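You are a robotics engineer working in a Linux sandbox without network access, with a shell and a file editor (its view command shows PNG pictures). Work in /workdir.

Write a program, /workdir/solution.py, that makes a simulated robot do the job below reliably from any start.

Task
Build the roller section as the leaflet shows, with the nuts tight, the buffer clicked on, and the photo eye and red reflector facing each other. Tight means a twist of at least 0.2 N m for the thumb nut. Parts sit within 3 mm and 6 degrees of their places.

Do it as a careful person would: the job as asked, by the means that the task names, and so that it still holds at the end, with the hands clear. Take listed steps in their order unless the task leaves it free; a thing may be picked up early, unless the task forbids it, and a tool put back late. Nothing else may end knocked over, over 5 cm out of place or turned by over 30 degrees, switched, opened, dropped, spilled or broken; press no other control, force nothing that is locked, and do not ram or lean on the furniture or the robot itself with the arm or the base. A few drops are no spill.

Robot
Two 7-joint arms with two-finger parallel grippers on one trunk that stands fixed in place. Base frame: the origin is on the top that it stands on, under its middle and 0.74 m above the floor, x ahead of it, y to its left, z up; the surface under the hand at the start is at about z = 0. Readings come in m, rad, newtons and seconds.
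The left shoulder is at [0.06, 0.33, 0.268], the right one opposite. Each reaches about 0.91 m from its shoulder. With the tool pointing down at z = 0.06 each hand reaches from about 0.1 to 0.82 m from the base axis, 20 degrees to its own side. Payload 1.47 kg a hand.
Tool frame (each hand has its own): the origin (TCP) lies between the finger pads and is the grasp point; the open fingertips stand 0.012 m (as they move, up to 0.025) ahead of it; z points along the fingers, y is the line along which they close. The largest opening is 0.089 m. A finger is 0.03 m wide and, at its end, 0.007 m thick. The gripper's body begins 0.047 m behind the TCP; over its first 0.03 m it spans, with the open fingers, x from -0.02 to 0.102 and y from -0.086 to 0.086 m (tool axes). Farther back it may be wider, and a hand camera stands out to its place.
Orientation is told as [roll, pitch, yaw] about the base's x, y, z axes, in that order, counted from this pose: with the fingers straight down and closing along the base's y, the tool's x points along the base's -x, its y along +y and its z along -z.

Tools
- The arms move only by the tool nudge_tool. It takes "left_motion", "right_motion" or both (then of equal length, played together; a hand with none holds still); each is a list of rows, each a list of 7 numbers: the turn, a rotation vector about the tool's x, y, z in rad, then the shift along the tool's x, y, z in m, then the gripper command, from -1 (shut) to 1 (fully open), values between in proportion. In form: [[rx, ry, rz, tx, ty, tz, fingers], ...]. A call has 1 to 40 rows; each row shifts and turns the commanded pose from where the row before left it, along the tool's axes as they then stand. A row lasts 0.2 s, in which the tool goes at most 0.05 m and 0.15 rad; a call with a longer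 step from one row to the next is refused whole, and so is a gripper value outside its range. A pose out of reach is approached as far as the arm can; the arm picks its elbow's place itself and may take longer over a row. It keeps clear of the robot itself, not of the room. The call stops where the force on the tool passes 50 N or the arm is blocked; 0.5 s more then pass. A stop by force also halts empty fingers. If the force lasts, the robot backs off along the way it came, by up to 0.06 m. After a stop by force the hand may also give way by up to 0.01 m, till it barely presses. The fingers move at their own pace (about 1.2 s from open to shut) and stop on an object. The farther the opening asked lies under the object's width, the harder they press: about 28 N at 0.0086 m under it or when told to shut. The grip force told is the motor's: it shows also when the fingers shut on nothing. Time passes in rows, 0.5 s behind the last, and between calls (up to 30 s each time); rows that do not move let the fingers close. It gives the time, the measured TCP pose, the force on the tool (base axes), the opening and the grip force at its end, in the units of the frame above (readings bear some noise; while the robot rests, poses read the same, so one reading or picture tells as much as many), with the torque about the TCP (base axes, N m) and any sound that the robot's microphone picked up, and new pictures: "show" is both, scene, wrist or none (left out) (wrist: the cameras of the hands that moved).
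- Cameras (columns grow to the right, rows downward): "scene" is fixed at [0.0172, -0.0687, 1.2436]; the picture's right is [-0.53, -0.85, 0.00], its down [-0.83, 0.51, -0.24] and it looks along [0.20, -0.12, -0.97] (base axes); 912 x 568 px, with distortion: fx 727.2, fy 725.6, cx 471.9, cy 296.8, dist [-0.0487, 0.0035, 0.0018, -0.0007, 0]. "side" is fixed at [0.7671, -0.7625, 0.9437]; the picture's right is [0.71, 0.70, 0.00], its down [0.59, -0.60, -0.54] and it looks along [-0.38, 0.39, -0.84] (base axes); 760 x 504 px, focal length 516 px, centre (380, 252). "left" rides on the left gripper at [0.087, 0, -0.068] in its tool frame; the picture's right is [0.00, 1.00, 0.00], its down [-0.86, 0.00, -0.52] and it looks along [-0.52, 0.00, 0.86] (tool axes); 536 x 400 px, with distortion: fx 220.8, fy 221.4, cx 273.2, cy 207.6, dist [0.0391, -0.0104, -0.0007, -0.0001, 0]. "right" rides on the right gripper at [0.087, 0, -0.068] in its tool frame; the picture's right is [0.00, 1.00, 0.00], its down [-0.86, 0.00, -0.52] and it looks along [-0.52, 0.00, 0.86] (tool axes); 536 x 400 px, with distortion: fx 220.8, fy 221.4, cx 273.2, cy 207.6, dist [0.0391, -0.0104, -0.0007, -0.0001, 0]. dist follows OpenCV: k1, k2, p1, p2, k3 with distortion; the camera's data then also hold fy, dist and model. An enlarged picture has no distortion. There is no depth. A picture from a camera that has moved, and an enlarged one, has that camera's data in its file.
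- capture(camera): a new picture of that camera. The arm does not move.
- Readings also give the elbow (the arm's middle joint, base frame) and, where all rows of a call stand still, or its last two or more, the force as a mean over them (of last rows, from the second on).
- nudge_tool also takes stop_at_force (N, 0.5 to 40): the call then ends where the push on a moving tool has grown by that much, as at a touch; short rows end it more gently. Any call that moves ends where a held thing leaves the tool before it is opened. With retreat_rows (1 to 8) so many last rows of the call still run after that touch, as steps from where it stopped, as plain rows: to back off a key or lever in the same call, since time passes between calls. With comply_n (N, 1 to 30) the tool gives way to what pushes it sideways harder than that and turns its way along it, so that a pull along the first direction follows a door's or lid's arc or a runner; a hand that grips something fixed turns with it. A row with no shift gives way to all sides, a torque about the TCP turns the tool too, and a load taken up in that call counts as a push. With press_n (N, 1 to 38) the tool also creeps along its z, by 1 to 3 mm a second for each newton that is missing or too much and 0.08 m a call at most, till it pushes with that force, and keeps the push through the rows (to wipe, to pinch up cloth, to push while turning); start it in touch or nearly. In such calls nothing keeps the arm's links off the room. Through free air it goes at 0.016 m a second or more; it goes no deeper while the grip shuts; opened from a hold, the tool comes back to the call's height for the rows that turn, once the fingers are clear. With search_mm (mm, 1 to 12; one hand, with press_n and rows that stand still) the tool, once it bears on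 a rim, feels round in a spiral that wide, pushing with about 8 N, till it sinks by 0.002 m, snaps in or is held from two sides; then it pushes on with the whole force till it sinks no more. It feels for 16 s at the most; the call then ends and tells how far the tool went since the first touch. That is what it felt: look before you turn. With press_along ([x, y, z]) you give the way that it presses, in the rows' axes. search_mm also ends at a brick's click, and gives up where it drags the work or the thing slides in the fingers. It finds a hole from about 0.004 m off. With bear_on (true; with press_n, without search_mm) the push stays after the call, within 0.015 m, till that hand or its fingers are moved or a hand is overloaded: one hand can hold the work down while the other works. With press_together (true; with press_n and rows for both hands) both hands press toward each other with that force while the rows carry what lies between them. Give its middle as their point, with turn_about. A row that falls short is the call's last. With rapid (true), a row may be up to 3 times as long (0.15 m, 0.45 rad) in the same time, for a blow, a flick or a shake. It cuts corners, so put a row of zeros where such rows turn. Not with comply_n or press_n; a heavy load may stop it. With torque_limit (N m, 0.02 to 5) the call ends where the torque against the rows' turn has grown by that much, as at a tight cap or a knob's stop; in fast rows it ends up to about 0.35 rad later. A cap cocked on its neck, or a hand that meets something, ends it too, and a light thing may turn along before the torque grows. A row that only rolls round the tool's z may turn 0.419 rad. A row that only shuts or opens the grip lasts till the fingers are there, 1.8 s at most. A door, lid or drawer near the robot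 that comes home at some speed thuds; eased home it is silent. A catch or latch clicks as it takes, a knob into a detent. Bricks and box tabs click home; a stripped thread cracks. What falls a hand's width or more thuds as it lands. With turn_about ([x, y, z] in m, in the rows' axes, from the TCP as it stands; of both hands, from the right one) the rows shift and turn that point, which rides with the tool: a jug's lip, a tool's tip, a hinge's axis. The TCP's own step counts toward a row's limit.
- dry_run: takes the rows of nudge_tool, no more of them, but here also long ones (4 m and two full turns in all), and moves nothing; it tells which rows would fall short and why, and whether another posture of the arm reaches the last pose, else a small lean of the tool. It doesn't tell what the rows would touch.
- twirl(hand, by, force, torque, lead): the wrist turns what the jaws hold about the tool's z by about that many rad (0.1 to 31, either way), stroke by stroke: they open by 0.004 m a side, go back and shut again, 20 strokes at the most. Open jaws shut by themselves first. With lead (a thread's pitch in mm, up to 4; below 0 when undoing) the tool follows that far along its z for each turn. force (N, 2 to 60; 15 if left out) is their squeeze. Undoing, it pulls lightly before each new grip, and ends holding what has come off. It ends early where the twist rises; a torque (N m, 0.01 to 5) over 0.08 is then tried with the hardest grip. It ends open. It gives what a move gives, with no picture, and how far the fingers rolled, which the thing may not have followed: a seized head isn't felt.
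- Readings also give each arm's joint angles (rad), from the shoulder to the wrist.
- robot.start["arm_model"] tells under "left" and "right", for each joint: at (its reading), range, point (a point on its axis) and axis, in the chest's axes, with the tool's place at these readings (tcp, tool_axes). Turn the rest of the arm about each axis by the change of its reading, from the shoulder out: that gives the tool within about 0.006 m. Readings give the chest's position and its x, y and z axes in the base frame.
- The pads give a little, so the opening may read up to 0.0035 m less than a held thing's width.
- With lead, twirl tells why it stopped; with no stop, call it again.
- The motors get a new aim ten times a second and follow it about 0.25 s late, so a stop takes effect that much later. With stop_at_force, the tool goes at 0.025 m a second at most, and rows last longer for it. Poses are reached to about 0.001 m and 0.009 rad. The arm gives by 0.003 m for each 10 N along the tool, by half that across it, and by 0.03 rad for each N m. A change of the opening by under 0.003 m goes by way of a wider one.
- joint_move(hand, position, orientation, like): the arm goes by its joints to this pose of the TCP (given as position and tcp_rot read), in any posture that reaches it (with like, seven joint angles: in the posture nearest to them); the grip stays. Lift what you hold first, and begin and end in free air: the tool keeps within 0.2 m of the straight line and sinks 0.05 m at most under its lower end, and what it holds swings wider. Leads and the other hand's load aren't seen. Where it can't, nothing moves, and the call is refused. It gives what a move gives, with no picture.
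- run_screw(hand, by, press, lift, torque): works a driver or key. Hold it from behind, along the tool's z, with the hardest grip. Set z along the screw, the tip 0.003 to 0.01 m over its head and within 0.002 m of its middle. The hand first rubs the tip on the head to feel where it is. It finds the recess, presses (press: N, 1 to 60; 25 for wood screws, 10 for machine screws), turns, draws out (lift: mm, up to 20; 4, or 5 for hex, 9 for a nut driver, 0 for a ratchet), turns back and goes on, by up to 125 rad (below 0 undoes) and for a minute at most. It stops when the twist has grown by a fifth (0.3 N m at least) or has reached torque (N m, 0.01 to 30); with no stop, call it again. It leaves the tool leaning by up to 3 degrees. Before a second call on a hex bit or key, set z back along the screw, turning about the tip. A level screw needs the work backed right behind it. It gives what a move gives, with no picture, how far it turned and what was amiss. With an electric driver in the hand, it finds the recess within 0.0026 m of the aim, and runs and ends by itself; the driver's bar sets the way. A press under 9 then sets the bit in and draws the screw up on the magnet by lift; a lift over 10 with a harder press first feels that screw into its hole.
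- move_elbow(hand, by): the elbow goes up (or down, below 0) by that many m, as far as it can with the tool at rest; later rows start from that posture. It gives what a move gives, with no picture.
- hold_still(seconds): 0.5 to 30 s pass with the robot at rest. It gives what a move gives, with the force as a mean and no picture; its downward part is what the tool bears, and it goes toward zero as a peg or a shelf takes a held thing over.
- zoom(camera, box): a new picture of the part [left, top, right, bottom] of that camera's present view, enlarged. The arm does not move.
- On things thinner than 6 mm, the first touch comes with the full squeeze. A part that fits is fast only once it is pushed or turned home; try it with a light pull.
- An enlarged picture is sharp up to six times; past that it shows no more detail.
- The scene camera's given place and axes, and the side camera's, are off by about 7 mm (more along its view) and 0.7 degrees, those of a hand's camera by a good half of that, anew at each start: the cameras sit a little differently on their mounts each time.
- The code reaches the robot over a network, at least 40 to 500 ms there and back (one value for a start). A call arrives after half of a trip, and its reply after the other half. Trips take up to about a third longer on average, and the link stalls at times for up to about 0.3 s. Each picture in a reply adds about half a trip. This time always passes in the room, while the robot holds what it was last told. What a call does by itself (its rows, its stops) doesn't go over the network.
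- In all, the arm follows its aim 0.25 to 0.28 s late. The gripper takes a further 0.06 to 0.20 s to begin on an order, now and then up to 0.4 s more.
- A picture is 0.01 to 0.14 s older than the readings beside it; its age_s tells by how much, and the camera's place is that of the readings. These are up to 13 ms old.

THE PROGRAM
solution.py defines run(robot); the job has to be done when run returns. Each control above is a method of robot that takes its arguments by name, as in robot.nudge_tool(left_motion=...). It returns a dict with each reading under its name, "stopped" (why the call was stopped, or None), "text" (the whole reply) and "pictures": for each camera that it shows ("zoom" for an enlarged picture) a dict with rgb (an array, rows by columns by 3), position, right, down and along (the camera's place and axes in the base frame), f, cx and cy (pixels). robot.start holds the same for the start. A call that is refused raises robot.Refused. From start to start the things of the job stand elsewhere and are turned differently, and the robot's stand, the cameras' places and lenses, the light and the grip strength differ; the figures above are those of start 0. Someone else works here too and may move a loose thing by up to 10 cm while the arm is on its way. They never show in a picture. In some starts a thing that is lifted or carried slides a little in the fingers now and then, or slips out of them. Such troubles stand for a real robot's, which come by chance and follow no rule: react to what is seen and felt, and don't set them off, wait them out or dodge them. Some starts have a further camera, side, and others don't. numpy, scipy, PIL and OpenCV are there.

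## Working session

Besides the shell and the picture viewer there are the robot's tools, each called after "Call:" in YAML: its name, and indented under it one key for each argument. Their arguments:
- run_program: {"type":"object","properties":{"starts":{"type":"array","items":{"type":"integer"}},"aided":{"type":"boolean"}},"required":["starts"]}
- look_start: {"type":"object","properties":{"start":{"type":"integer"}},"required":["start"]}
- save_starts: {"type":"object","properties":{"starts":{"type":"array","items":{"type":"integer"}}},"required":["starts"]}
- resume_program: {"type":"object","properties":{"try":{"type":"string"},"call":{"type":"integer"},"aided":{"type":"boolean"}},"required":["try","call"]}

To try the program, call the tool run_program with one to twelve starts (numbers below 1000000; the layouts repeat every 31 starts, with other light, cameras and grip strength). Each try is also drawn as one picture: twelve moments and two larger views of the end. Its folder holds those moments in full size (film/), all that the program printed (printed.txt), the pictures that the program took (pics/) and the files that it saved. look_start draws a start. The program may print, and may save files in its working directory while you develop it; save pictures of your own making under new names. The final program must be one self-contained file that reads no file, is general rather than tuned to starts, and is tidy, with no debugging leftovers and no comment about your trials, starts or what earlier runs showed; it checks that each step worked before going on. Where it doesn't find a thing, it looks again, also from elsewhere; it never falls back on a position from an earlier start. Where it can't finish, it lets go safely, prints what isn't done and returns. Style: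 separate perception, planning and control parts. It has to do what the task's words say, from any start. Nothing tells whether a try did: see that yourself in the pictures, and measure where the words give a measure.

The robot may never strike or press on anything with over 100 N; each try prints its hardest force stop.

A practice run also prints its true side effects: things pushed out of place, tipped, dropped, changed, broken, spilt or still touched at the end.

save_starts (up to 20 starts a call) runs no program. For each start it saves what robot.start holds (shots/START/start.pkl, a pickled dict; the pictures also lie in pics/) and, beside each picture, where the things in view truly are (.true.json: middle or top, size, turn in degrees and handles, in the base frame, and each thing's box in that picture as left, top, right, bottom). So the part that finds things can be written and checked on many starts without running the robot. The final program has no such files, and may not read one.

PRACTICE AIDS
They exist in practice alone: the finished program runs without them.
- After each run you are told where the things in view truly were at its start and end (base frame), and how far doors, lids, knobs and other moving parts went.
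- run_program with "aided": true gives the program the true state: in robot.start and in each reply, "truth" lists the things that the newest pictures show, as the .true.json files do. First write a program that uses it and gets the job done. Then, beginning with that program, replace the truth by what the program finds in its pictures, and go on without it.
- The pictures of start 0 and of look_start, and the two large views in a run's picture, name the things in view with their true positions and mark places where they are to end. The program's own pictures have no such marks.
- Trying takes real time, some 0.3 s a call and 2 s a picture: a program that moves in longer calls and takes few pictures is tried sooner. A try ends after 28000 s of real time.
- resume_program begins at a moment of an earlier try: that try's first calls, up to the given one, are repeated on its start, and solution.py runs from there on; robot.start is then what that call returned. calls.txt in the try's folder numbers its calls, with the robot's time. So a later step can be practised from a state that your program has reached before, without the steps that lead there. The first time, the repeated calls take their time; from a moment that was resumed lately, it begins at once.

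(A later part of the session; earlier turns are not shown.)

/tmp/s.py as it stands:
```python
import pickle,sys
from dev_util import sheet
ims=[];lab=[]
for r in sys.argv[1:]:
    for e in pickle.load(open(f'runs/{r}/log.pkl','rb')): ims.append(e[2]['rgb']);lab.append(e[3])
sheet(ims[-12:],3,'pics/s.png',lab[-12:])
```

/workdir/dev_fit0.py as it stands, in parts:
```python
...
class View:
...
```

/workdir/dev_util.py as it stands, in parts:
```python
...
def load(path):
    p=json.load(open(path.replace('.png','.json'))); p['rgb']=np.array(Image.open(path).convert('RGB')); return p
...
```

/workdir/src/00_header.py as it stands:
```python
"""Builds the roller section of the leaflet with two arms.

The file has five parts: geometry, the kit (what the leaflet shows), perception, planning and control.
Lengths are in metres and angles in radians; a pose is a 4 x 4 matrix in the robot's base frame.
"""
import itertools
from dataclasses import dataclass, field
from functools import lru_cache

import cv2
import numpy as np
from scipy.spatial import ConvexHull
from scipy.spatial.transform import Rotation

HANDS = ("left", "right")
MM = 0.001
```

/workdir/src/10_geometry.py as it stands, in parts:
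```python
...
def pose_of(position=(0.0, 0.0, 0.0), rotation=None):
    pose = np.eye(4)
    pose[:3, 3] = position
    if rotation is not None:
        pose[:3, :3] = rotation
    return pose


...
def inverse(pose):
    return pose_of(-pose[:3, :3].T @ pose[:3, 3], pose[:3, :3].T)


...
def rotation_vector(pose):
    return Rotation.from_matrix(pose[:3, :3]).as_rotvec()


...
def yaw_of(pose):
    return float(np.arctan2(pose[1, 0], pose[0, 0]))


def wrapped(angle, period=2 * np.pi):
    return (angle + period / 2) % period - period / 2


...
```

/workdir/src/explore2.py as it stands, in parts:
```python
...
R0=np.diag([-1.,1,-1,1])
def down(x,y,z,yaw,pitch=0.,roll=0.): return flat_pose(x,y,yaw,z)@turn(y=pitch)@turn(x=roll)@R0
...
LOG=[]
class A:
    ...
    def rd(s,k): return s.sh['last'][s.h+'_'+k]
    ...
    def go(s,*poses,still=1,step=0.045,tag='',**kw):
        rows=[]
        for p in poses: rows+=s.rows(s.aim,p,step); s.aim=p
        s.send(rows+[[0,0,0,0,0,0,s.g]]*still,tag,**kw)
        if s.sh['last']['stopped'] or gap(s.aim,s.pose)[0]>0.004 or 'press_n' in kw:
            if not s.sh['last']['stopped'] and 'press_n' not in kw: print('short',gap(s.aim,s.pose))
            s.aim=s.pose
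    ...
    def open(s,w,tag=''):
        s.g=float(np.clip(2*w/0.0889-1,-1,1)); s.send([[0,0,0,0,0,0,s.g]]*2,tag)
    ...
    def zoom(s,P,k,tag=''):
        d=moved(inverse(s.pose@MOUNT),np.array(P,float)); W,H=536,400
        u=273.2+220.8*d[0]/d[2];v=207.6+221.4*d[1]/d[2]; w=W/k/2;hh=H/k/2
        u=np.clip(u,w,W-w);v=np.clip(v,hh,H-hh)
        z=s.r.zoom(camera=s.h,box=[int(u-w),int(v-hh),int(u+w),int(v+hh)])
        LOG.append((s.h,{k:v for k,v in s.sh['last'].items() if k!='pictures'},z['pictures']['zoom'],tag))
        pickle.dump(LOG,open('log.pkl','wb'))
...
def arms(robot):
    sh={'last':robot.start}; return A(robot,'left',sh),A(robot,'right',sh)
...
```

```bash
cd /workdir && cat > /tmp/t.py <<'E'
BASE={'left':np.array([0.06,0.33]),'right':np.array([0.06,-0.33])}
def polar(a,p=None):
    p=a.aim if p is None else p; s=1 if a.h=='left' else -1
    d=p[:2,3]-BASE[a.h]; az=np.arctan2(d[1],d[0]); return np.array([np.hypot(*d),az,p[2,3],wrapped(yaw_of(p@R0)-az-np.pi)])
def frompolar(a,q): return down(*(BASE[a.h]+q[0]*np.array([np.cos(q[1]),np.sin(q[1])])),q[2],q[1]+np.pi+q[3])
def swing(a,q):
    p=polar(a); d=np.array(q)-p
    n=int(np.ceil(max(np.linalg.norm([d[0],d[1]*max(p[0],q[0]),d[2]])/0.047,abs(d[1]+d[3])/0.14,1)))
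    a.go(*[frompolar(a,p+d*(i+1)/n) for i in range(n)],step=0.05,still=1)
def snap(a,tag,box=(119,0,417,222)):
    z=a.r.zoom(camera=a.h,box=list(box))
    LOG.append((a.h,{k:v for k,v in a.sh['last'].items() if k not in('pictures','truth')},z['pictures']['zoom'],tag))
def run(robot):
    L,R=arms(robot)
    swing(R,[0.35,D(-80),0.36,0.8])
    for a,s in ((L,1),(R,-1)):
        ring=[(0.5,-45),(0.5,5),(0.5,55),(0.27,70),(0.27,0),(0.27,-65)]
        if a is R: ring=[(0.27,70),(0.5,55),(0.5,5),(0.5,-45),(0.27,-65),(0.27,0)]
        for r,az in ring:
            swing(a,[r,D(az)*s,0.36,0]); snap(a,'survey')
            print(a.h,r,az,np.round(polar(a,a.pose),2),a.rd('joint angles'))
        if a is L: swing(L,[0.35,D(80),0.36,0])
    pickle.dump(LOG,open('log.pkl','wb'))
E
cat src/00_header.py src/10_geometry.py src/20_kit.py src/explore2.py /tmp/t.py > solution.py
```

```text
(no output)
```

Call:
run_program:
  starts: [0,1,2,3,4,6,7,12]

```text
start 0: the program ran to its end; ended at 45 s after 26 calls; force stops 0; side effects: none; picture: runs/013_start0/film.png
truly, at the start (base frame, m): conveyor bed plate middle [0.433, -0.232, 0.046], turned -91.0 degrees; slotted side rail middle [0.397, -0.451, 0.018], turned -4.0 degrees; guide bar middle [0.387, -0.69, 0.009], turned -174.0 degrees; slotted side rail middle [0.355, -0.508, 0.018], turned -1.0 degrees; guide bar middle [0.255, -0.559, 0.009], turned -5.0 degrees; steel roller middle [0.245, 0.1, 0.022], turned -90.0 degrees; steel roller middle [0.192, -0.03, 0.016], turned 11.0 degrees; steel roller middle [0.477, 0.1, 0.022], turned -90.0 degrees; red rubber roller middle [0.384, 0.1, 0.022], turned -90.0 degrees; steel roller middle [0.291, 0.1, 0.022], turned -90.0 degrees; red rubber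 roller middle [0.476, 0.288, 0.016], turned 127.0 degrees; end stop middle [0.339, 0.222, 0.031], turned -79.0 degrees; post sleeve middle [0.28, -0.175, 0.028], turned 162.0 degrees; post sleeve middle [0.221, -0.255, 0.028], turned -124.0 degrees; photo eye middle [0.091, -0.143, 0.011], turned -177.0 degrees; reflector middle [0.282, -0.24, 0.011], turned 117.0 degrees
truly, at the end (base frame, m): conveyor bed plate middle [0.433, -0.232, 0.046], turned -91.0 degrees; slotted side rail middle [0.397, -0.451, 0.018], turned -4.0 degrees; guide bar middle [0.387, -0.69, 0.009], turned -174.0 degrees; slotted side rail middle [0.355, -0.508, 0.018], turned -1.0 degrees; guide bar middle [0.255, -0.559, 0.009], turned -5.0 degrees; steel roller middle [0.245, 0.1, 0.022], turned -90.0 degrees; steel roller middle [0.192, -0.03, 0.016], turned 11.0 degrees; steel roller middle [0.477, 0.1, 0.022], turned -90.0 degrees; red rubber roller middle [0.384, 0.1, 0.022], turned -90.0 degrees; steel roller middle [0.291, 0.1, 0.022], turned -90.0 degrees; red rubber roller middle [0.476, 0.288, 0.016], turned 127.0 degrees; end stop middle [0.339, 0.222, 0.031], turned -79.0 degrees; post sleeve middle [0.28, -0.175, 0.028], turned 162.0 degrees; post sleeve middle [0.221, -0.255, 0.028], turned -124.0 degrees; photo eye middle [0.091, -0.143, 0.011], turned -177.0 degrees; reflector middle [0.282, -0.24, 0.011], turned 117.0 degrees
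left 0.5 -45 [ 0.5  -0.79  0.36  0.  ] [0.674, 0.084, 0.122, 1.567, -0.014, 1.491, 0.01]
left 0.5 5 [ 0.5   0.09  0.36 -0.01] [0.173, 0.091, -0.284, 1.55, 0.03, 1.503, -0.026]
left 0.5 55 [ 0.5   0.96  0.36 -0.  ] [-0.319, 0.105, -0.688, 1.567, 0.066, 1.497, -0.056]
left 0.27 70 [ 0.27  1.23  0.36 -0.  ] [-0.452, -0.827, -0.454, 2.25, -0.335, 1.66, 0.421]
left 0.27 0 [ 0.27  0.    0.36 -0.  ] [0.124, -0.702, -0.08, 2.262, -0.052, 1.581, 0.061]
left 0.27 -65 [ 0.27 -1.13  0.36  0.  ] [0.637, -0.754, 0.307, 2.257, 0.204, 1.611, -0.26]
right 0.27 70 [ 0.27 -1.22  0.36 -0.  ] [-0.654, -0.766, -0.344, 2.251, -0.237, 1.623, 0.304]
right 0.5 55 [ 0.5  -0.96  0.36  0.  ] [-0.48, 0.103, -0.513, 1.557, 0.045, 1.496, -0.038]
right 0.5 5 [ 0.5  -0.08  0.36 -0.01] [-0.01, 0.08, -0.075, 1.567, 0.002, 1.494, 0.003]
right 0.5 -45 [ 0.5   0.79  0.36 -0.  ] [0.45, 0.087, 0.361, 1.562, -0.033, 1.501, 0.028]
right 0.27 -65 [0.27 1.13 0.36 0.  ] [0.628, -0.745, 0.309, 2.253, 0.211, 1.613, -0.267]
right 0.27 0 [ 0.27  0.    0.36 -0.  ] [0.106, -0.695, -0.068, 2.257, -0.04, 1.583, 0.052]

start 1: the program ran to its end; ended at 48 s after 26 calls; force stops 0; side effects: none; picture: runs/013_start1/film.png
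truly, at the start (base frame, m): conveyor bed plate middle [0.426, -0.009, 0.046], turned -93.0 degrees; slotted side rail middle [0.28, -0.251, 0.018], turned -1.0 degrees; guide bar middle [0.261, -0.426, 0.009], turned -2.0 degrees; slotted side rail middle [0.472, -0.32, 0.018], turned 170.0 degrees; guide bar middle [0.359, -0.385, 0.009], turned 0.0 degrees; steel roller middle [0.254, 0.311, 0.022], turned -95.0 degrees; steel roller middle [0.159, 0.466, 0.016], turned 85.0 degrees; steel roller middle [0.485, 0.292, 0.022], turned -95.0 degrees; red rubber roller middle [0.443, 0.434, 0.016], turned 173.0 degrees; steel roller middle [0.073, 0.156, 0.016], turned -90.0 degrees; red rubber roller middle [0.439, 0.296, 0.022], turned -95.0 degrees; end stop middle [0.253, 0.461, 0.031], turned -57.0 degrees; post sleeve middle [0.247, -0.211, 0.028], turned -105.0 degrees; post sleeve middle [0.26, -0.144, 0.028], turned 53.0 degrees; photo eye middle [0.206, -0.163, 0.011], turned 83.0 degrees; reflector middle [0.19, 0.081, 0.011], turned 63.0 degrees
truly, at the end (base frame, m): conveyor bed plate middle [0.426, -0.009, 0.046], turned -93.0 degrees; slotted side rail middle [0.28, -0.251, 0.018], turned -1.0 degrees; guide bar middle [0.261, -0.426, 0.009], turned -2.0 degrees; slotted side rail middle [0.472, -0.32, 0.018], turned 170.0 degrees; guide bar middle [0.359, -0.385, 0.009], turned 0.0 degrees; steel roller middle [0.254, 0.311, 0.022], turned -95.0 degrees; steel roller middle [0.159, 0.466, 0.016], turned 85.0 degrees; steel roller middle [0.485, 0.292, 0.022], turned -95.0 degrees; red rubber roller middle [0.443, 0.434, 0.016], turned 173.0 degrees; steel roller middle [0.073, 0.156, 0.016], turned -90.0 degrees; red rubber roller middle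 [0.439, 0.296, 0.022], turned -95.0 degrees; end stop middle [0.253, 0.461, 0.031], turned -57.0 degrees; post sleeve middle [0.247, -0.211, 0.028], turned -105.0 degrees; post sleeve middle [0.26, -0.144, 0.028], turned 53.0 degrees; photo eye middle [0.206, -0.163, 0.011], turned 83.0 degrees; reflector middle [0.19, 0.081, 0.011], turned 63.0 degrees
left 0.5 -45 [ 0.5  -0.78  0.36 -0.  ] [0.737, 0.082, 0.052, 1.567, -0.009, 1.491, 0.003]
short (0.005419766919409876, 0.0031230554385643997)
left 0.5 5 [ 0.5   0.1   0.36 -0.01] [0.227, 0.099, -0.347, 1.548, 0.037, 1.497, -0.033]
left 0.5 55 [ 0.5   0.96  0.36 -0.  ] [-0.271, 0.108, -0.742, 1.559, 0.07, 1.506, -0.056]
left 0.27 70 [ 0.27  1.22  0.36 -0.01] [-0.41, -0.841, -0.469, 2.232, -0.349, 1.681, 0.44]
short (0.004876474136094665, 0.006431411728063547)
left 0.27 0 [ 0.27 -0.01  0.36  0.01] [0.182, -0.709, -0.103, 2.262, -0.072, 1.59, 0.103]
short (0.004136270325413612, 0.005524531859866431)
left 0.27 -65 [ 0.27 -1.14  0.36 -0.  ] [0.688, -0.757, 0.274, 2.264, 0.187, 1.609, -0.237]
right 0.27 70 [ 0.27 -1.22  0.36 -0.  ] [-0.593, -0.784, -0.379, 2.257, -0.269, 1.627, 0.339]
short (0.005588955491173969, 0.004294602998913782)
right 0.5 55 [ 0.49 -0.96  0.36  0.  ] [-0.405, 0.073, -0.585, 1.593, 0.037, 1.485, -0.031]
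short (0.0075590906614244864, 0.0016738090099232918)
right 0.5 5 [ 0.51 -0.09  0.36  0.01] [0.044, 0.11, -0.148, 1.534, 0.017, 1.499, -0.019]
short (0.0063587742776874, 0.0035811395701942947)
right 0.5 -45 [ 0.5   0.79  0.37 -0.  ] [0.506, 0.08, 0.302, 1.557, -0.023, 1.506, 0.021]
short (0.004031850749150768, 0.00630318321338179)
right 0.27 -65 [ 0.27  1.13  0.36 -0.01] [0.719, -0.74, 0.262, 2.269, 0.173, 1.595, -0.211]
short (0.004469899327725391, 0.0032469852243392594)
right 0.27 0 [ 0.27  0.01  0.36 -0.01] [0.192, -0.698, -0.115, 2.246, -0.072, 1.588, 0.099]

start 2: the program ran to its end; ended at 48 s after 26 calls; force stops 0; side effects: none; picture: runs/013_start2/film.png
truly, at the start (base frame, m): conveyor bed plate middle [0.424, 0.198, 0.046], turned -90.0 degrees; slotted side rail middle [0.383, -0.046, 0.018], turned 2.0 degrees; guide bar middle [0.42, -0.151, 0.009], turned 5.0 degrees; slotted side rail middle [0.296, -0.093, 0.018], turned -2.0 degrees; guide bar middle [0.344, -0.238, 0.009], turned 166.0 degrees; steel roller middle [0.141, 0.501, 0.016], turned -101.0 degrees; steel roller middle [0.338, 0.5, 0.022], turned -90.0 degrees; steel roller middle [0.571, 0.512, 0.016], turned -83.0 degrees; red rubber roller middle [0.384, 0.5, 0.022], turned -90.0 degrees; steel roller middle [0.291, 0.5, 0.022], turned -90.0 degrees; red rubber roller middle [0.345, 0.746, 0.016], turned 36.0 degrees; end stop middle [0.228, 0.644, 0.031], turned -104.0 degrees; post sleeve middle [0.061, 0.151, 0.028], turned -144.0 degrees; post sleeve middle [0.076, 0.192, 0.028], turned 95.0 degrees; photo eye middle [0.165, 0.388, 0.011], turned -155.0 degrees; reflector middle [0.21, 0.133, 0.011], turned 170.0 degrees
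truly, at the end (base frame, m): conveyor bed plate middle [0.424, 0.198, 0.046], turned -90.0 degrees; slotted side rail middle [0.383, -0.046, 0.018], turned 2.0 degrees; guide bar middle [0.42, -0.151, 0.009], turned 5.0 degrees; slotted side rail middle [0.296, -0.093, 0.018], turned -2.0 degrees; guide bar middle [0.344, -0.238, 0.009], turned 166.0 degrees; steel roller middle [0.141, 0.501, 0.016], turned -101.0 degrees; steel roller middle [0.338, 0.5, 0.022], turned -90.0 degrees; steel roller middle [0.571, 0.512, 0.016], turned -83.0 degrees; red rubber roller middle [0.384, 0.5, 0.022], turned -90.0 degrees; steel roller middle [0.291, 0.5, 0.022], turned -90.0 degrees; red rubber roller middle [0.345, 0.746, 0.016], turned 36.0 degrees; end stop middle [0.228, 0.644, 0.031], turned -104.0 degrees; post sleeve middle [0.061, 0.151, 0.028], turned -144.0 degrees; post sleeve middle [0.076, 0.192, 0.028], turned 95.0 degrees; photo eye middle [0.165, 0.388, 0.011], turned -155.0 degrees; reflector middle [0.21, 0.133, 0.011], turned 170.0 degrees
left 0.5 -45 [ 0.5  -0.78  0.36 -0.  ] [-0.227, 0.166, 1.117, 1.566, -0.15, 1.503, 0.11]
left 0.5 5 [ 0.5   0.09  0.36 -0.  ] [-0.67, 0.098, 0.625, 1.566, -0.061, 1.497, 0.044]
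left 0.5 55 [ 0.5   0.96  0.36 -0.  ] [-1.077, 0.079, 0.12, 1.571, -0.007, 1.491, 0.002]
left 0.27 70 [ 0.27  1.23  0.36 -0.  ] [-1.199, -0.7, -0.017, 2.264, -0.009, 1.578, 0.01]
left 0.27 0 [ 0.27 -0.    0.36  0.01] [-0.621, -0.791, 0.375, 2.253, 0.265, 1.635, -0.332]
left 0.27 -65 [ 0.27 -1.13  0.36 -0.  ] [-0.044, -1.007, 0.611, 2.218, 0.524, 1.805, -0.688]
right 0.27 70 [ 0.27 -1.22  0.36  0.  ] [-0.719, -0.75, -0.316, 2.26, -0.209, 1.607, 0.262]
right 0.5 55 [ 0.5  -0.96  0.36 -0.  ] [-0.552, 0.094, -0.436, 1.564, 0.044, 1.492, -0.03]
short (0.004639818639572873, 0.005900544139511565)
right 0.5 5 [ 0.5  -0.08  0.36  0.  ] [-0.08, 0.077, -0.005, 1.581, 0.005, 1.485, -0.003]
short (0.004211075921436476, 0.006966988428385267)
right 0.5 -45 [0.5  0.78 0.36 0.  ] [0.384, 0.084, 0.421, 1.567, -0.038, 1.494, 0.024]
right 0.27 -65 [0.27 1.13 0.36 0.  ] [0.572, -0.747, 0.346, 2.238, 0.232, 1.625, -0.29]
right 0.27 0 [ 0.27  0.01  0.36 -0.  ] [0.058, -0.688, -0.031, 2.246, -0.021, 1.588, 0.03]

start 3: the program ran to its end; ended at 49 s after 26 calls; force stops 0; side effects: none; picture: runs/013_start3/film.png
truly, at the start (base frame, m): conveyor bed plate middle [0.454, 0.081, 0.046], turned -90.0 degrees; slotted side rail middle [0.443, -0.158, 0.018], turned -2.0 degrees; guide bar middle [0.434, -0.25, 0.009], turned -4.0 degrees; slotted side rail middle [0.363, -0.202, 0.018], turned 1.0 degrees; guide bar middle [0.416, -0.32, 0.009], turned -176.0 degrees; steel roller middle [0.243, 0.155, 0.016], turned -89.0 degrees; steel roller middle [0.31, 0.617, 0.016], turned 39.0 degrees; steel roller middle [0.477, 0.4, 0.022], turned -90.0 degrees; red rubber roller middle [0.384, 0.4, 0.022], turned -90.0 degrees; steel roller middle [0.201, 0.485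, 0.016], turned -4.0 degrees; red rubber roller middle [0.431, 0.4, 0.022], turned -90.0 degrees; end stop middle [0.26, 0.53, 0.031], turned -90.0 degrees; post sleeve middle [0.141, 0.018, 0.028], turned -15.0 degrees; post sleeve middle [0.29, 0.148, 0.028], turned -163.0 degrees; photo eye middle [0.121, -0.039, 0.011], turned 117.0 degrees; reflector middle [0.236, -0.041, 0.011], turned -48.0 degrees
truly, at the end (base frame, m): conveyor bed plate middle [0.454, 0.081, 0.046], turned -90.0 degrees; slotted side rail middle [0.443, -0.158, 0.018], turned -2.0 degrees; guide bar middle [0.434, -0.25, 0.009], turned -4.0 degrees; slotted side rail middle [0.363, -0.202, 0.018], turned 1.0 degrees; guide bar middle [0.416, -0.32, 0.009], turned -176.0 degrees; steel roller middle [0.243, 0.155, 0.016], turned -89.0 degrees; steel roller middle [0.31, 0.617, 0.016], turned 39.0 degrees; steel roller middle [0.477, 0.4, 0.022], turned -90.0 degrees; red rubber roller middle [0.384, 0.4, 0.022], turned -90.0 degrees; steel roller middle [0.201, 0.485, 0.016], turned -4.0 degrees; red rubber roller middle [0.431, 0.4, 0.022], turned -90.0 degrees; end stop middle [0.26, 0.53, 0.031], turned -90.0 degrees; post sleeve middle [0.141, 0.018, 0.028], turned -15.0 degrees; post sleeve middle [0.29, 0.148, 0.028], turned -163.0 degrees; photo eye middle [0.121, -0.039, 0.011], turned 117.0 degrees; reflector middle [0.236, -0.041, 0.011], turned -48.0 degrees
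left 0.5 -45 [ 0.5  -0.79  0.36 -0.  ] [-0.209, 0.169, 1.105, 1.56, -0.152, 1.503, 0.112]
left 0.5 5 [ 0.5   0.08  0.36 -0.  ] [-0.66, 0.099, 0.613, 1.569, -0.056, 1.491, 0.04]
left 0.5 55 [ 0.5   0.96  0.36 -0.  ] [-1.063, 0.087, 0.11, 1.564, -0.009, 1.492, 0.003]
left 0.27 70 [ 0.27  1.23  0.36 -0.01] [-1.185, -0.696, -0.03, 2.253, -0.017, 1.583, 0.012]
left 0.27 0 [ 0.27  0.01  0.36 -0.01] [-0.611, -0.771, 0.367, 2.244, 0.25, 1.634, -0.326]
left 0.27 -65 [ 0.27 -1.14  0.36  0.  ] [-0.021, -0.998, 0.604, 2.217, 0.513, 1.801, -0.672]
right 0.27 70 [ 0.27 -1.22  0.36 -0.01] [-0.86, -0.723, -0.222, 2.251, -0.147, 1.6, 0.19]
right 0.5 55 [ 0.5  -0.95  0.36 -0.01] [-0.703, 0.089, -0.269, 1.56, 0.026, 1.496, -0.012]
right 0.5 5 [ 0.5  -0.09  0.36 -0.  ] [-0.218, 0.084, 0.141, 1.559, -0.012, 1.501, 0.012]
right 0.5 -45 [0.5  0.78 0.36 0.  ] [0.269, 0.099, 0.552, 1.552, -0.054, 1.508, 0.038]
right 0.27 -65 [0.27 1.14 0.36 0.  ] [0.438, -0.791, 0.421, 2.239, 0.297, 1.646, -0.374]
right 0.27 0 [0.27 0.   0.36 0.  ] [-0.096, -0.703, 0.061, 2.257, 0.038, 1.587, -0.051]

start 4: the program ran to its end; ended at 54 s after 26 calls; force stops 0; side effects: none; picture: runs/013_start4/film.png
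truly, at the start (base frame, m): conveyor bed plate middle [0.447, 0.024, 0.046], turned -89.0 degrees; slotted side rail middle [0.394, -0.222, 0.018], turned 3.0 degrees; guide bar middle [0.378, -0.342, 0.009], turned 1.0 degrees; slotted side rail middle [0.387, -0.3, 0.018], turned -2.0 degrees; guide bar middle [0.367, -0.44, 0.009], turned 12.0 degrees; steel roller middle [0.245, 0.3, 0.022], turned -90.0 degrees; steel roller middle [0.338, 0.3, 0.022], turned -90.0 degrees; steel roller middle [0.295, 0.534, 0.016], turned 150.0 degrees; red rubber roller middle [0.384, 0.3, 0.022], turned -90.0 degrees; steel roller middle [0.291, 0.3, 0.022], turned -90.0 degrees; red rubber roller middle [0.491, 0.472, 0.016], turned 76.0 degrees; end stop middle [0.311, 0.43, 0.031], turned -70.0 degrees; post sleeve middle [0.241, 0.165, 0.028], turned 81.0 degrees; post sleeve middle [0.258, 0.022, 0.028], turned 49.0 degrees; photo eye middle [0.268, -0.129, 0.011], turned 16.0 degrees; reflector middle [0.175, 0.05, 0.011], turned -104.0 degrees
truly, at the end (base frame, m): conveyor bed plate middle [0.447, 0.024, 0.046], turned -89.0 degrees; slotted side rail middle [0.394, -0.222, 0.018], turned 3.0 degrees; guide bar middle [0.378, -0.342, 0.009], turned 1.0 degrees; slotted side rail middle [0.387, -0.3, 0.018], turned -2.0 degrees; guide bar middle [0.367, -0.44, 0.009], turned 12.0 degrees; steel roller middle [0.245, 0.3, 0.022], turned -90.0 degrees; steel roller middle [0.338, 0.3, 0.022], turned -90.0 degrees; steel roller middle [0.295, 0.534, 0.016], turned 150.0 degrees; red rubber roller middle [0.384, 0.3, 0.022], turned -90.0 degrees; steel roller middle [0.291, 0.3, 0.022], turned -90.0 degrees; red rubber roller middle [0.491, 0.472, 0.016],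 turned 76.0 degrees; end stop middle [0.311, 0.43, 0.031], turned -70.0 degrees; post sleeve middle [0.241, 0.165, 0.028], turned 81.0 degrees; post sleeve middle [0.258, 0.022, 0.028], turned 49.0 degrees; photo eye middle [0.268, -0.129, 0.011], turned 16.0 degrees; reflector middle [0.175, 0.05, 0.011], turned -104.0 degrees
left 0.5 -45 [ 0.5  -0.78  0.36 -0.  ] [0.372, 0.086, 0.436, 1.564, -0.037, 1.503, 0.024]
left 0.5 5 [ 0.5   0.09  0.36 -0.01] [-0.091, 0.08, -0.002, 1.567, 0.003, 1.496, -0.009]
left 0.5 55 [ 0.5   0.96  0.36 -0.  ] [-0.552, 0.094, -0.438, 1.552, 0.04, 1.503, -0.031]
left 0.27 70 [0.27 1.22 0.36 0.  ] [-0.688, -0.75, -0.326, 2.25, -0.222, 1.614, 0.279]
left 0.27 0 [ 0.27 -0.    0.36 -0.  ] [-0.124, -0.702, 0.082, 2.257, 0.049, 1.583, -0.065]
left 0.27 -65 [ 0.27 -1.13  0.36 -0.  ] [0.403, -0.806, 0.436, 2.241, 0.307, 1.653, -0.393]
right 0.27 70 [ 0.27 -1.22  0.36  0.  ] [-0.744, -0.744, -0.297, 2.253, -0.199, 1.607, 0.248]
right 0.5 55 [ 0.5  -0.96  0.36 -0.01] [-0.578, 0.094, -0.407, 1.557, 0.038, 1.503, -0.023]
right 0.5 5 [ 0.5  -0.09  0.36 -0.  ] [-0.101, 0.08, 0.019, 1.569, -0.005, 1.494, 0.009]
right 0.5 -45 [0.5  0.78 0.36 0.  ] [0.368, 0.089, 0.443, 1.569, -0.038, 1.496, 0.028]
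right 0.27 -65 [ 0.27  1.14  0.36 -0.  ] [0.565, -0.77, 0.351, 2.258, 0.243, 1.616, -0.302]
right 0.27 0 [ 0.27 -0.01  0.36  0.  ] [0.044, -0.693, -0.03, 2.251, -0.019, 1.587, 0.021]

start 6: the program ran to its end; ended at 49 s after 26 calls; force stops 0; side effects: none; picture: runs/013_start6/film.png
truly, at the start (base frame, m): conveyor bed plate middle [0.45, 0.113, 0.046], turned -89.0 degrees; slotted side rail middle [0.431, -0.372, 0.018], turned -8.0 degrees; guide bar middle [0.461, -0.252, 0.009], turned 2.0 degrees; slotted side rail middle [0.174, -0.186, 0.018], turned -7.0 degrees; guide bar middle [0.296, -0.306, 0.009], turned 1.0 degrees; steel roller middle [0.238, 0.27, 0.016], turned -171.0 degrees; steel roller middle [0.341, 0.406, 0.022], turned -96.0 degrees; steel roller middle [0.423, 0.589, 0.016], turned -34.0 degrees; red rubber roller middle [0.387, 0.401, 0.022], turned -96.0 degrees; steel roller middle [0.295, 0.41, 0.022], turned -96.0 degrees; red rubber roller middle [0.434, 0.396, 0.022], turned -96.0 degrees; end stop middle [0.13, 0.484, 0.031], turned -55.0 degrees; post sleeve middle [0.25, 0.07, 0.028], turned -180.0 degrees; post sleeve middle [0.513, -0.128, 0.028], turned -49.0 degrees; photo eye middle [0.075, 0.177, 0.011], turned 110.0 degrees; reflector middle [0.196, 0.155, 0.011], turned -64.0 degrees
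truly, at the end (base frame, m): conveyor bed plate middle [0.45, 0.113, 0.046], turned -89.0 degrees; slotted side rail middle [0.431, -0.372, 0.018], turned -8.0 degrees; guide bar middle [0.461, -0.252, 0.009], turned 2.0 degrees; slotted side rail middle [0.174, -0.186, 0.018], turned -7.0 degrees; guide bar middle [0.296, -0.306, 0.009], turned 1.0 degrees; steel roller middle [0.238, 0.27, 0.016], turned -171.0 degrees; steel roller middle [0.341, 0.406, 0.022], turned -96.0 degrees; steel roller middle [0.423, 0.589, 0.016], turned -34.0 degrees; red rubber roller middle [0.387, 0.401, 0.022], turned -96.0 degrees; steel roller middle [0.295, 0.41, 0.022], turned -96.0 degrees; red rubber roller middle [0.434, 0.396, 0.022], turned -96.0 degrees; end stop middle [0.13, 0.484, 0.031], turned -55.0 degrees; post sleeve middle [0.25, 0.07, 0.028], turned -180.0 degrees; post sleeve middle [0.513, -0.128, 0.028], turned -49.0 degrees; photo eye middle [0.075, 0.177, 0.011], turned 110.0 degrees; reflector middle [0.196, 0.155, 0.011], turned -64.0 degrees
left 0.5 -45 [ 0.5  -0.79  0.36  0.  ] [-0.206, 0.161, 1.098, 1.559, -0.145, 1.51, 0.108]
left 0.5 5 [0.5  0.09 0.36 0.  ] [-0.649, 0.101, 0.604, 1.559, -0.056, 1.497, 0.044]
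left 0.5 55 [0.5  0.96 0.36 0.  ] [-1.058, 0.089, 0.105, 1.557, -0.007, 1.494, 0.009]
left 0.27 70 [ 0.27  1.22  0.36 -0.  ] [-1.182, -0.698, -0.024, 2.258, -0.017, 1.58, 0.021]
left 0.27 0 [ 0.27 -0.    0.36  0.  ] [-0.618, -0.777, 0.375, 2.241, 0.258, 1.637, -0.326]
left 0.27 -65 [ 0.27 -1.13  0.36  0.  ] [-0.031, -1.004, 0.602, 2.211, 0.513, 1.808, -0.679]
right 0.27 70 [ 0.27 -1.22  0.36  0.  ] [-0.777, -0.738, -0.276, 2.257, -0.188, 1.602, 0.229]
right 0.5 55 [ 0.5  -0.96  0.36 -0.01] [-0.613, 0.08, -0.365, 1.571, 0.026, 1.494, -0.016]
right 0.5 5 [ 0.5  -0.09  0.36 -0.  ] [-0.14, 0.077, 0.056, 1.567, -0.003, 1.494, 0.003]
right 0.5 -45 [ 0.5   0.79  0.36 -0.  ] [0.34, 0.087, 0.48, 1.569, -0.04, 1.497, 0.033]
right 0.27 -65 [ 0.27  1.14  0.36 -0.  ] [0.51, -0.78, 0.379, 2.25, 0.265, 1.632, -0.335]
right 0.27 0 [0.27 0.   0.36 0.  ] [-0.007, -0.698, 0.003, 2.258, 0.003, 1.583, -0.007]

start 7: the program ran to its end; ended at 48 s after 26 calls; force stops 0; side effects: none; picture: runs/013_start7/film.png
truly, at the start (base frame, m): conveyor bed plate middle [0.425, 0.121, 0.046], turned -88.0 degrees; slotted side rail middle [0.338, -0.132, 0.018], turned 2.0 degrees; guide bar middle [0.36, -0.241, 0.009], turned 0.0 degrees; slotted side rail middle [0.344, -0.197, 0.018], turned -4.0 degrees; guide bar middle [0.292, -0.392, 0.009], turned 28.0 degrees; steel roller middle [0.258, 0.405, 0.022], turned -89.0 degrees; steel roller middle [0.351, 0.407, 0.022], turned -89.0 degrees; steel roller middle [0.345, 0.622, 0.016], turned -45.0 degrees; red rubber roller middle [0.271, 0.226, 0.016], turned -89.0 degrees; steel roller middle [0.305, 0.406, 0.022], turned -89.0 degrees; red rubber roller middle [0.566, 0.548, 0.016], turned 176.0 degrees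; end stop middle [0.211, 0.561, 0.031], turned -109.0 degrees; post sleeve middle [0.202, 0.294, 0.028], turned 36.0 degrees; post sleeve middle [0.068, -0.054, 0.028], turned 55.0 degrees; photo eye middle [0.087, 0.039, 0.011], turned 179.0 degrees; reflector middle [0.217, 0.204, 0.011], turned -95.0 degrees
truly, at the end (base frame, m): conveyor bed plate middle [0.425, 0.121, 0.046], turned -88.0 degrees; slotted side rail middle [0.338, -0.132, 0.018], turned 2.0 degrees; guide bar middle [0.36, -0.241, 0.009], turned 0.0 degrees; slotted side rail middle [0.344, -0.197, 0.018], turned -4.0 degrees; guide bar middle [0.292, -0.392, 0.009], turned 28.0 degrees; steel roller middle [0.258, 0.405, 0.022], turned -89.0 degrees; steel roller middle [0.351, 0.407, 0.022], turned -89.0 degrees; steel roller middle [0.345, 0.622, 0.016], turned -45.0 degrees; red rubber roller middle [0.271, 0.226, 0.016], turned -89.0 degrees; steel roller middle [0.305, 0.406, 0.022], turned -89.0 degrees; red rubber roller middle [0.566, 0.548, 0.016], turned 176.0 degrees; end stop middle [0.211, 0.561, 0.031], turned -109.0 degrees; post sleeve middle [0.202, 0.294, 0.028], turned 36.0 degrees; post sleeve middle [0.068, -0.054, 0.028], turned 55.0 degrees; photo eye middle [0.087, 0.039, 0.011], turned 179.0 degrees; reflector middle [0.217, 0.204, 0.011], turned -95.0 degrees
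left 0.5 -45 [ 0.5  -0.79  0.36 -0.  ] [0.213, 0.098, 0.611, 1.566, -0.052, 1.496, 0.037]
left 0.5 5 [0.5  0.09 0.36 0.  ] [-0.236, 0.077, 0.154, 1.581, -0.01, 1.484, 0.009]
left 0.5 55 [ 0.5   0.96  0.36 -0.  ] [-0.679, 0.079, -0.298, 1.58, 0.026, 1.489, -0.019]
left 0.27 70 [ 0.27  1.22  0.36 -0.  ] [-0.86, -0.719, -0.223, 2.25, -0.15, 1.599, 0.182]
left 0.27 0 [ 0.27 -0.01  0.36  0.01] [-0.302, -0.719, 0.194, 2.255, 0.126, 1.595, -0.152]
short (0.005644660424918424, 0.003713271292882252)
left 0.27 -65 [ 0.26 -1.14  0.36  0.  ] [0.241, -0.89, 0.503, 2.244, 0.387, 1.709, -0.506]
short (0.007360351900565542, 0.001052809036215049)
right 0.27 70 [ 0.27 -1.22  0.36 -0.  ] [-0.688, -0.756, -0.328, 2.244, -0.22, 1.623, 0.281]
right 0.5 55 [ 0.5  -0.96  0.36  0.  ] [-0.517, 0.093, -0.473, 1.555, 0.042, 1.503, -0.031]
right 0.5 5 [ 0.5  -0.08  0.36 -0.  ] [-0.047, 0.094, -0.038, 1.55, 0.002, 1.497, 0.0]
right 0.5 -45 [0.5  0.79 0.36 0.  ] [0.419, 0.093, 0.393, 1.555, -0.038, 1.503, 0.024]
right 0.27 -65 [ 0.27  1.13  0.36 -0.  ] [0.6, -0.752, 0.326, 2.246, 0.222, 1.614, -0.278]
right 0.27 0 [ 0.27 -0.    0.36  0.01] [0.08, -0.691, -0.054, 2.251, -0.031, 1.585, 0.037]

start 12: the program ran to its end; ended at 48 s after 26 calls; force stops 0; side effects: none; picture: runs/013_start12/film.png
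truly, at the start (base frame, m): conveyor bed plate middle [0.426, -0.229, 0.046], turned 91.0 degrees; slotted side rail middle [0.45, -0.456, 0.018], turned 0.0 degrees; guide bar middle [0.102, -0.515, 0.009], turned -156.0 degrees; slotted side rail middle [0.502, -0.694, 0.018], turned -10.0 degrees; guide bar middle [0.294, -0.629, 0.009], turned 179.0 degrees; steel roller middle [0.258, 0.118, 0.022], turned -89.0 degrees; steel roller middle [0.351, 0.121, 0.022], turned -89.0 degrees; steel roller middle [0.454, 0.295, 0.016], turned -108.0 degrees; red rubber roller middle [0.397, 0.122, 0.022], turned -89.0 degrees; steel roller middle [0.304, 0.12, 0.022], turned -89.0 degrees; red rubber roller middle [0.098, 0.19, 0.016], turned -113.0 degrees; end stop middle [0.351, 0.246, 0.031], turned -62.0 degrees; post sleeve middle [0.247, -0.148, 0.028], turned -153.0 degrees; post sleeve middle [0.118, -0.187, 0.028], turned 77.0 degrees; photo eye middle [0.136, -0.071, 0.011], turned 155.0 degrees; reflector middle [0.224, -0.367, 0.011], turned 39.0 degrees
truly, at the end (base frame, m): conveyor bed plate middle [0.426, -0.229, 0.046], turned 91.0 degrees; slotted side rail middle [0.45, -0.456, 0.018], turned 0.0 degrees; guide bar middle [0.102, -0.515, 0.009], turned -156.0 degrees; slotted side rail middle [0.502, -0.694, 0.018], turned -10.0 degrees; guide bar middle [0.294, -0.629, 0.009], turned 179.0 degrees; steel roller middle [0.258, 0.118, 0.022], turned -89.0 degrees; steel roller middle [0.351, 0.121, 0.022], turned -89.0 degrees; steel roller middle [0.454, 0.295, 0.016], turned -108.0 degrees; red rubber roller middle [0.397, 0.122, 0.022], turned -89.0 degrees; steel roller middle [0.304, 0.12, 0.022], turned -89.0 degrees; red rubber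 roller middle [0.098, 0.19, 0.016], turned -113.0 degrees; end stop middle [0.351, 0.246, 0.031], turned -62.0 degrees; post sleeve middle [0.247, -0.148, 0.028], turned -153.0 degrees; post sleeve middle [0.118, -0.187, 0.028], turned 77.0 degrees; photo eye middle [0.136, -0.071, 0.011], turned 155.0 degrees; reflector middle [0.224, -0.367, 0.011], turned 39.0 degrees
left 0.5 -45 [ 0.5  -0.79  0.36  0.  ] [0.749, 0.082, 0.04, 1.569, -0.007, 1.491, 0.009]
left 0.5 5 [ 0.5   0.09  0.36 -0.  ] [0.246, 0.084, -0.353, 1.569, 0.028, 1.497, -0.021]
left 0.5 55 [ 0.5   0.96  0.36 -0.  ] [-0.166, 0.122, -0.857, 1.564, 0.087, 1.497, -0.065]
left 0.27 70 [0.27 1.22 0.36 0.01] [-0.393, -0.838, -0.48, 2.238, -0.356, 1.672, 0.456]
left 0.27 0 [0.27 0.   0.36 0.  ] [0.178, -0.707, -0.115, 2.262, -0.073, 1.583, 0.093]
left 0.27 -65 [ 0.27 -1.13  0.36 -0.01] [0.709, -0.738, 0.26, 2.264, 0.175, 1.597, -0.227]
right 0.27 70 [ 0.27 -1.22  0.36 -0.  ] [-0.864, -0.721, -0.222, 2.255, -0.148, 1.597, 0.187]
right 0.5 55 [ 0.5  -0.95  0.36 -0.01] [-0.703, 0.082, -0.265, 1.567, 0.021, 1.492, -0.009]
right 0.5 5 [ 0.5  -0.08  0.36 -0.  ] [-0.218, 0.087, 0.143, 1.557, -0.012, 1.501, 0.012]
right 0.5 -45 [0.5  0.79 0.36 0.  ] [0.271, 0.098, 0.555, 1.564, -0.051, 1.496, 0.038]
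right 0.27 -65 [0.27 1.13 0.36 0.  ] [0.443, -0.803, 0.412, 2.25, 0.295, 1.648, -0.375]
right 0.27 0 [0.27 0.   0.36 0.  ] [-0.098, -0.698, 0.061, 2.267, 0.042, 1.571, -0.052]
```

```bash
cd /workdir; for r in runs/01[3-9]* runs/02*; do a=$(stat -c '%Y' $r/solution.py); b=$(stat -c '%Y' $r/film); echo $r $(date -d @$a +%T) real $((b-a)) s  robot $(tail -1 $r/calls.txt); done
```

```text
runs/013_start0 21:02:23 real 64 s robot 26 44.9 s zoom
runs/013_start1 21:02:02 real 67 s robot 26 48.3 s zoom
runs/013_start12 21:02:02 real 66 s robot 26 47.8 s zoom
runs/013_start2 21:02:27 real 66 s robot 26 48.1 s zoom
runs/013_start3 21:02:26 real 67 s robot 26 48.5 s zoom
runs/013_start4 21:02:02 real 71 s robot 26 53.4 s zoom
runs/013_start6 21:02:03 real 68 s robot 26 48.9 s zoom
runs/013_start7 21:02:27 real 66 s robot 26 48.4 s zoom
runs/02* real 0 s robotstat: cannot statx 'runs/02*/solution.py': No such file or directory
stat: cannot statx 'runs/02*/film': No such file or directory
date: invalid date ‘@’
tail: cannot open 'runs/02*/calls.txt' for reading: No such file or directory
```

```bash
cd /workdir && ./py /tmp/s.py 013_start2
```

```text
(no output)
```

View /workdir/pics/s.png

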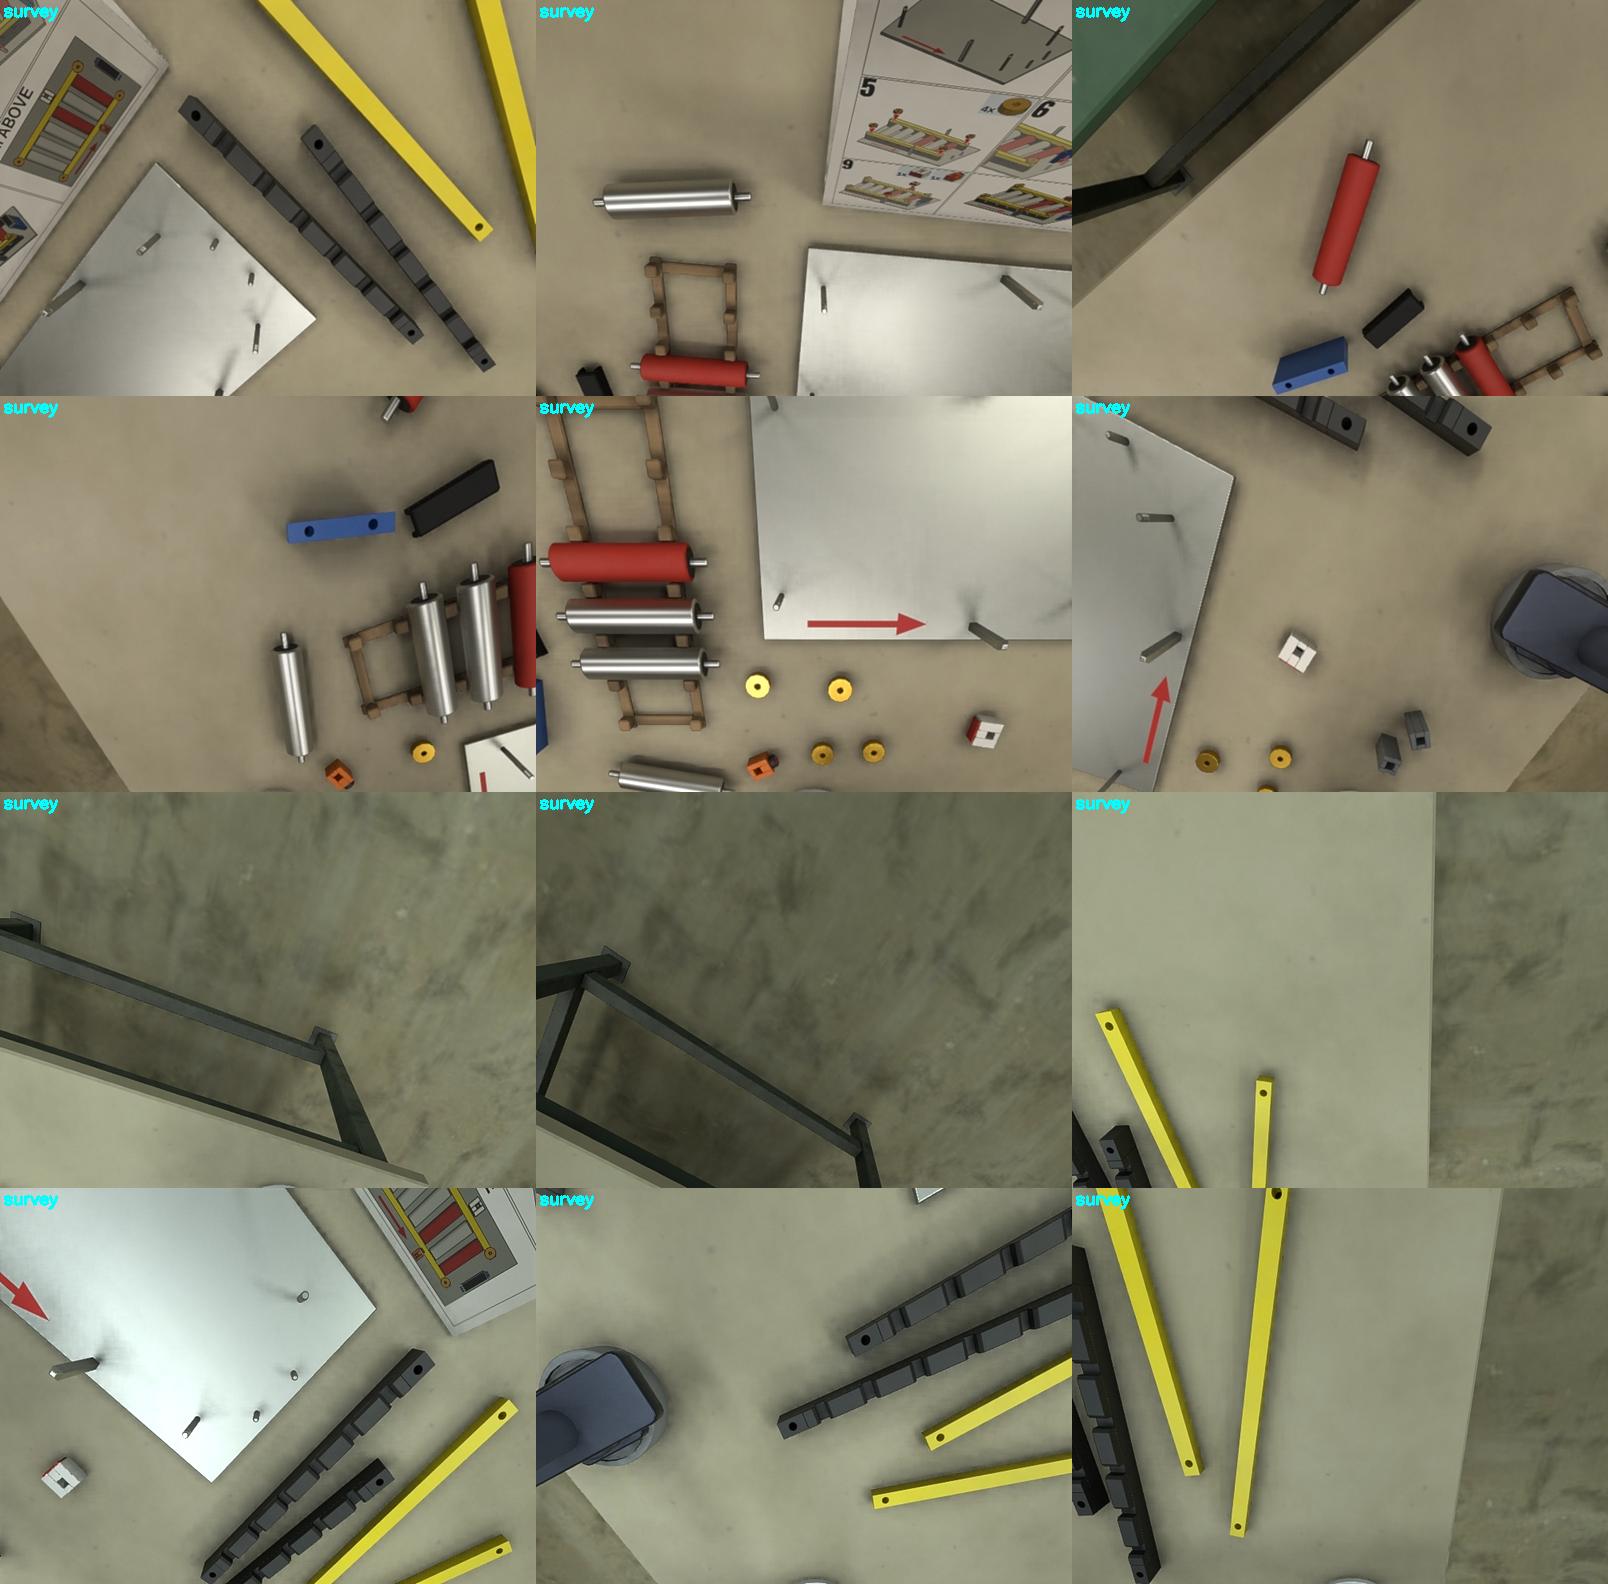

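```bash
cd /workdir && cat > /tmp/e.py <<'E'
exec(open('dev_fit0.py').read())
import pickle
np.set_printoptions(precision=1,suppress=True,linewidth=200)
R0=np.diag([-1.,1,-1,1])
for s in (0,1,2,4,7):
    L=pickle.load(open(f'runs/013_start{s}/log.pkl','rb'))
    out=[]
    for h,r,p,t in L:
        tool=pose_of(r[h+'_position'],Rotation.from_euler('xyz',r[h+'_tcp_rot']).as_matrix())@R0
        m=inverse(tool)@View(p).given
        out.append(np.r_[m[:3,3]*1000,rotation_vector(m)*1000])
    out=np.array(out); print(s,out[:6].mean(0),out[6:].mean(0),'sd',out[:6].std(0),out[6:].std(0))
print({k:v for k,v in p.items() if k!='rgb'},p['rgb'].shape)
print(r)
E
./py /tmp/e.py
```

```text
0 [  87.     0.9  -67.9 -425.7 -425.4 1528.8] [  87.    -0.8  -67.1 -426.  -425.8 1528.3] sd [0.9 0.6 0.2 1.5 0.9 0.8] [0.8 0.7 0.2 1.2 0.8 0.7]
1 [  86.5   -0.6  -67.8 -425.9 -425.2 1530.1] [  86.2    0.5  -67.4 -426.  -425.6 1529.4] sd [0.9 0.4 0.1 1.7 0.7 0.9] [0.4 0.5 0.2 1.  0.7 0.7]
2 [  86.8   -0.7  -67.8 -426.1 -427.  1527.7] [  85.9    0.2  -67.2 -425.8 -426.1 1528.6] sd [0.7 0.5 0.1 1.  1.1 0.8] [0.3 0.4 0.2 1.8 2.3 0.9]
4 [  87.     0.7  -67.8 -427.1 -424.5 1527.2] [  86.8   -0.8  -67.2 -426.3 -425.1 1526.9] sd [0.9 1.  0.3 0.9 1.3 1.1] [0.8 0.7 0.1 1.4 1.3 1.1]
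7 [  86.1   -0.7  -67.6 -426.6 -425.  1528.3] [  86.6    0.6  -67.4 -425.8 -425.3 1528.5] sd [0.7 0.4 0.2 1.2 0.5 0.8] [0.6 0.4 0.2 1.1 0.9 1.1]
{'position': array([ 0.4, -0.3,  0.4]), 'right': array([ 0., -1., -0.]), 'down': array([-0.9, -0. ,  0.5]), 'along': array([-0.5, -0. , -0.9]), 'f': 403.4, 'cx': 277.0, 'cy': 368.7, 'age_s': 0.031} (396, 536, 3)
{'stopped': None, 'text': "t: 48.3\nleft_position: [0.1228, 0.6674, 0.3614]\nleft_tcp_rot: [-0.002, -0.001, -1.747]\nleft_ft_force: [-0.6, -0.2, 0.8]\nleft_torque: [0.0, 0.02, 0.01]\nleft_opening: 0.0889\nleft_grasp_force: 0.1\nleft_joint angles: [-0.965, -0.476, -0.312, 2.086, -0.143, 1.517, 0.157]\nleft_elbow: [-0.0032, 0.2655, 0.5508]\nright_position: [0.3307, -0.3306, 0.3612]\nright_tcp_rot: [-0.002, -0.004, -3.138]\nright_ft_force: [0.6, 0.0, 0.5]\nright_torque: [0.02, 0.0, -0.01]\nright_opening: 0.0889\nright_grasp_force: 0.0\nright_joint angles: [0.08, -0.691, -0.054, 2.251, -0.031, 1.585, 0.037]\nright_elbow: [-0.0858, -0.3438, 0.5259]\nright joints allow a turn about the tool's z of: [4.712, -4.712]\nchest position: [0.0001, 0.0001, 0.268]\nchest axes: [[1.0, 0.0, 0.0], [0.0, 1.0, 0.0], [0.0, 0.0, 1.0]]", 't': 48.3, 'left_position': [0.1228, 0.6674, 0.3614], 'left_tcp_rot': [-0.002, -0.001, -1.747], 'left_ft_force': [-0.6, -0.2, 0.8], 'left_torque': [0.0, 0.02, 0.01], 'left_opening': 0.0889, 'left_grasp_force': 0.1, 'left_joint angles': [-0.965, -0.476, -0.312, 2.086, -0.143, 1.517, 0.157], 'left_elbow': [-0.0032, 0.2655, 0.5508], 'right_position': [0.3307, -0.3306, 0.3612], 'right_tcp_rot': [-0.002, -0.004, -3.138], 'right_ft_force': [0.6, 0.0, 0.5], 'right_torque': [0.02, 0.0, -0.01], 'right_opening': 0.0889, 'right_grasp_force': 0.0, 'right_joint angles': [0.08, -0.691, -0.054, 2.251, -0.031, 1.585, 0.037], 'right_elbow':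 [-0.0858, -0.3438, 0.5259], "right joints allow a turn about the tool's z of": [4.712, -4.712], 'chest position': [0.0001, 0.0001, 0.268], 'chest axes': [[1.0, 0.0, 0.0], [0.0, 1.0, 0.0], [0.0, 0.0, 1.0]]}
```

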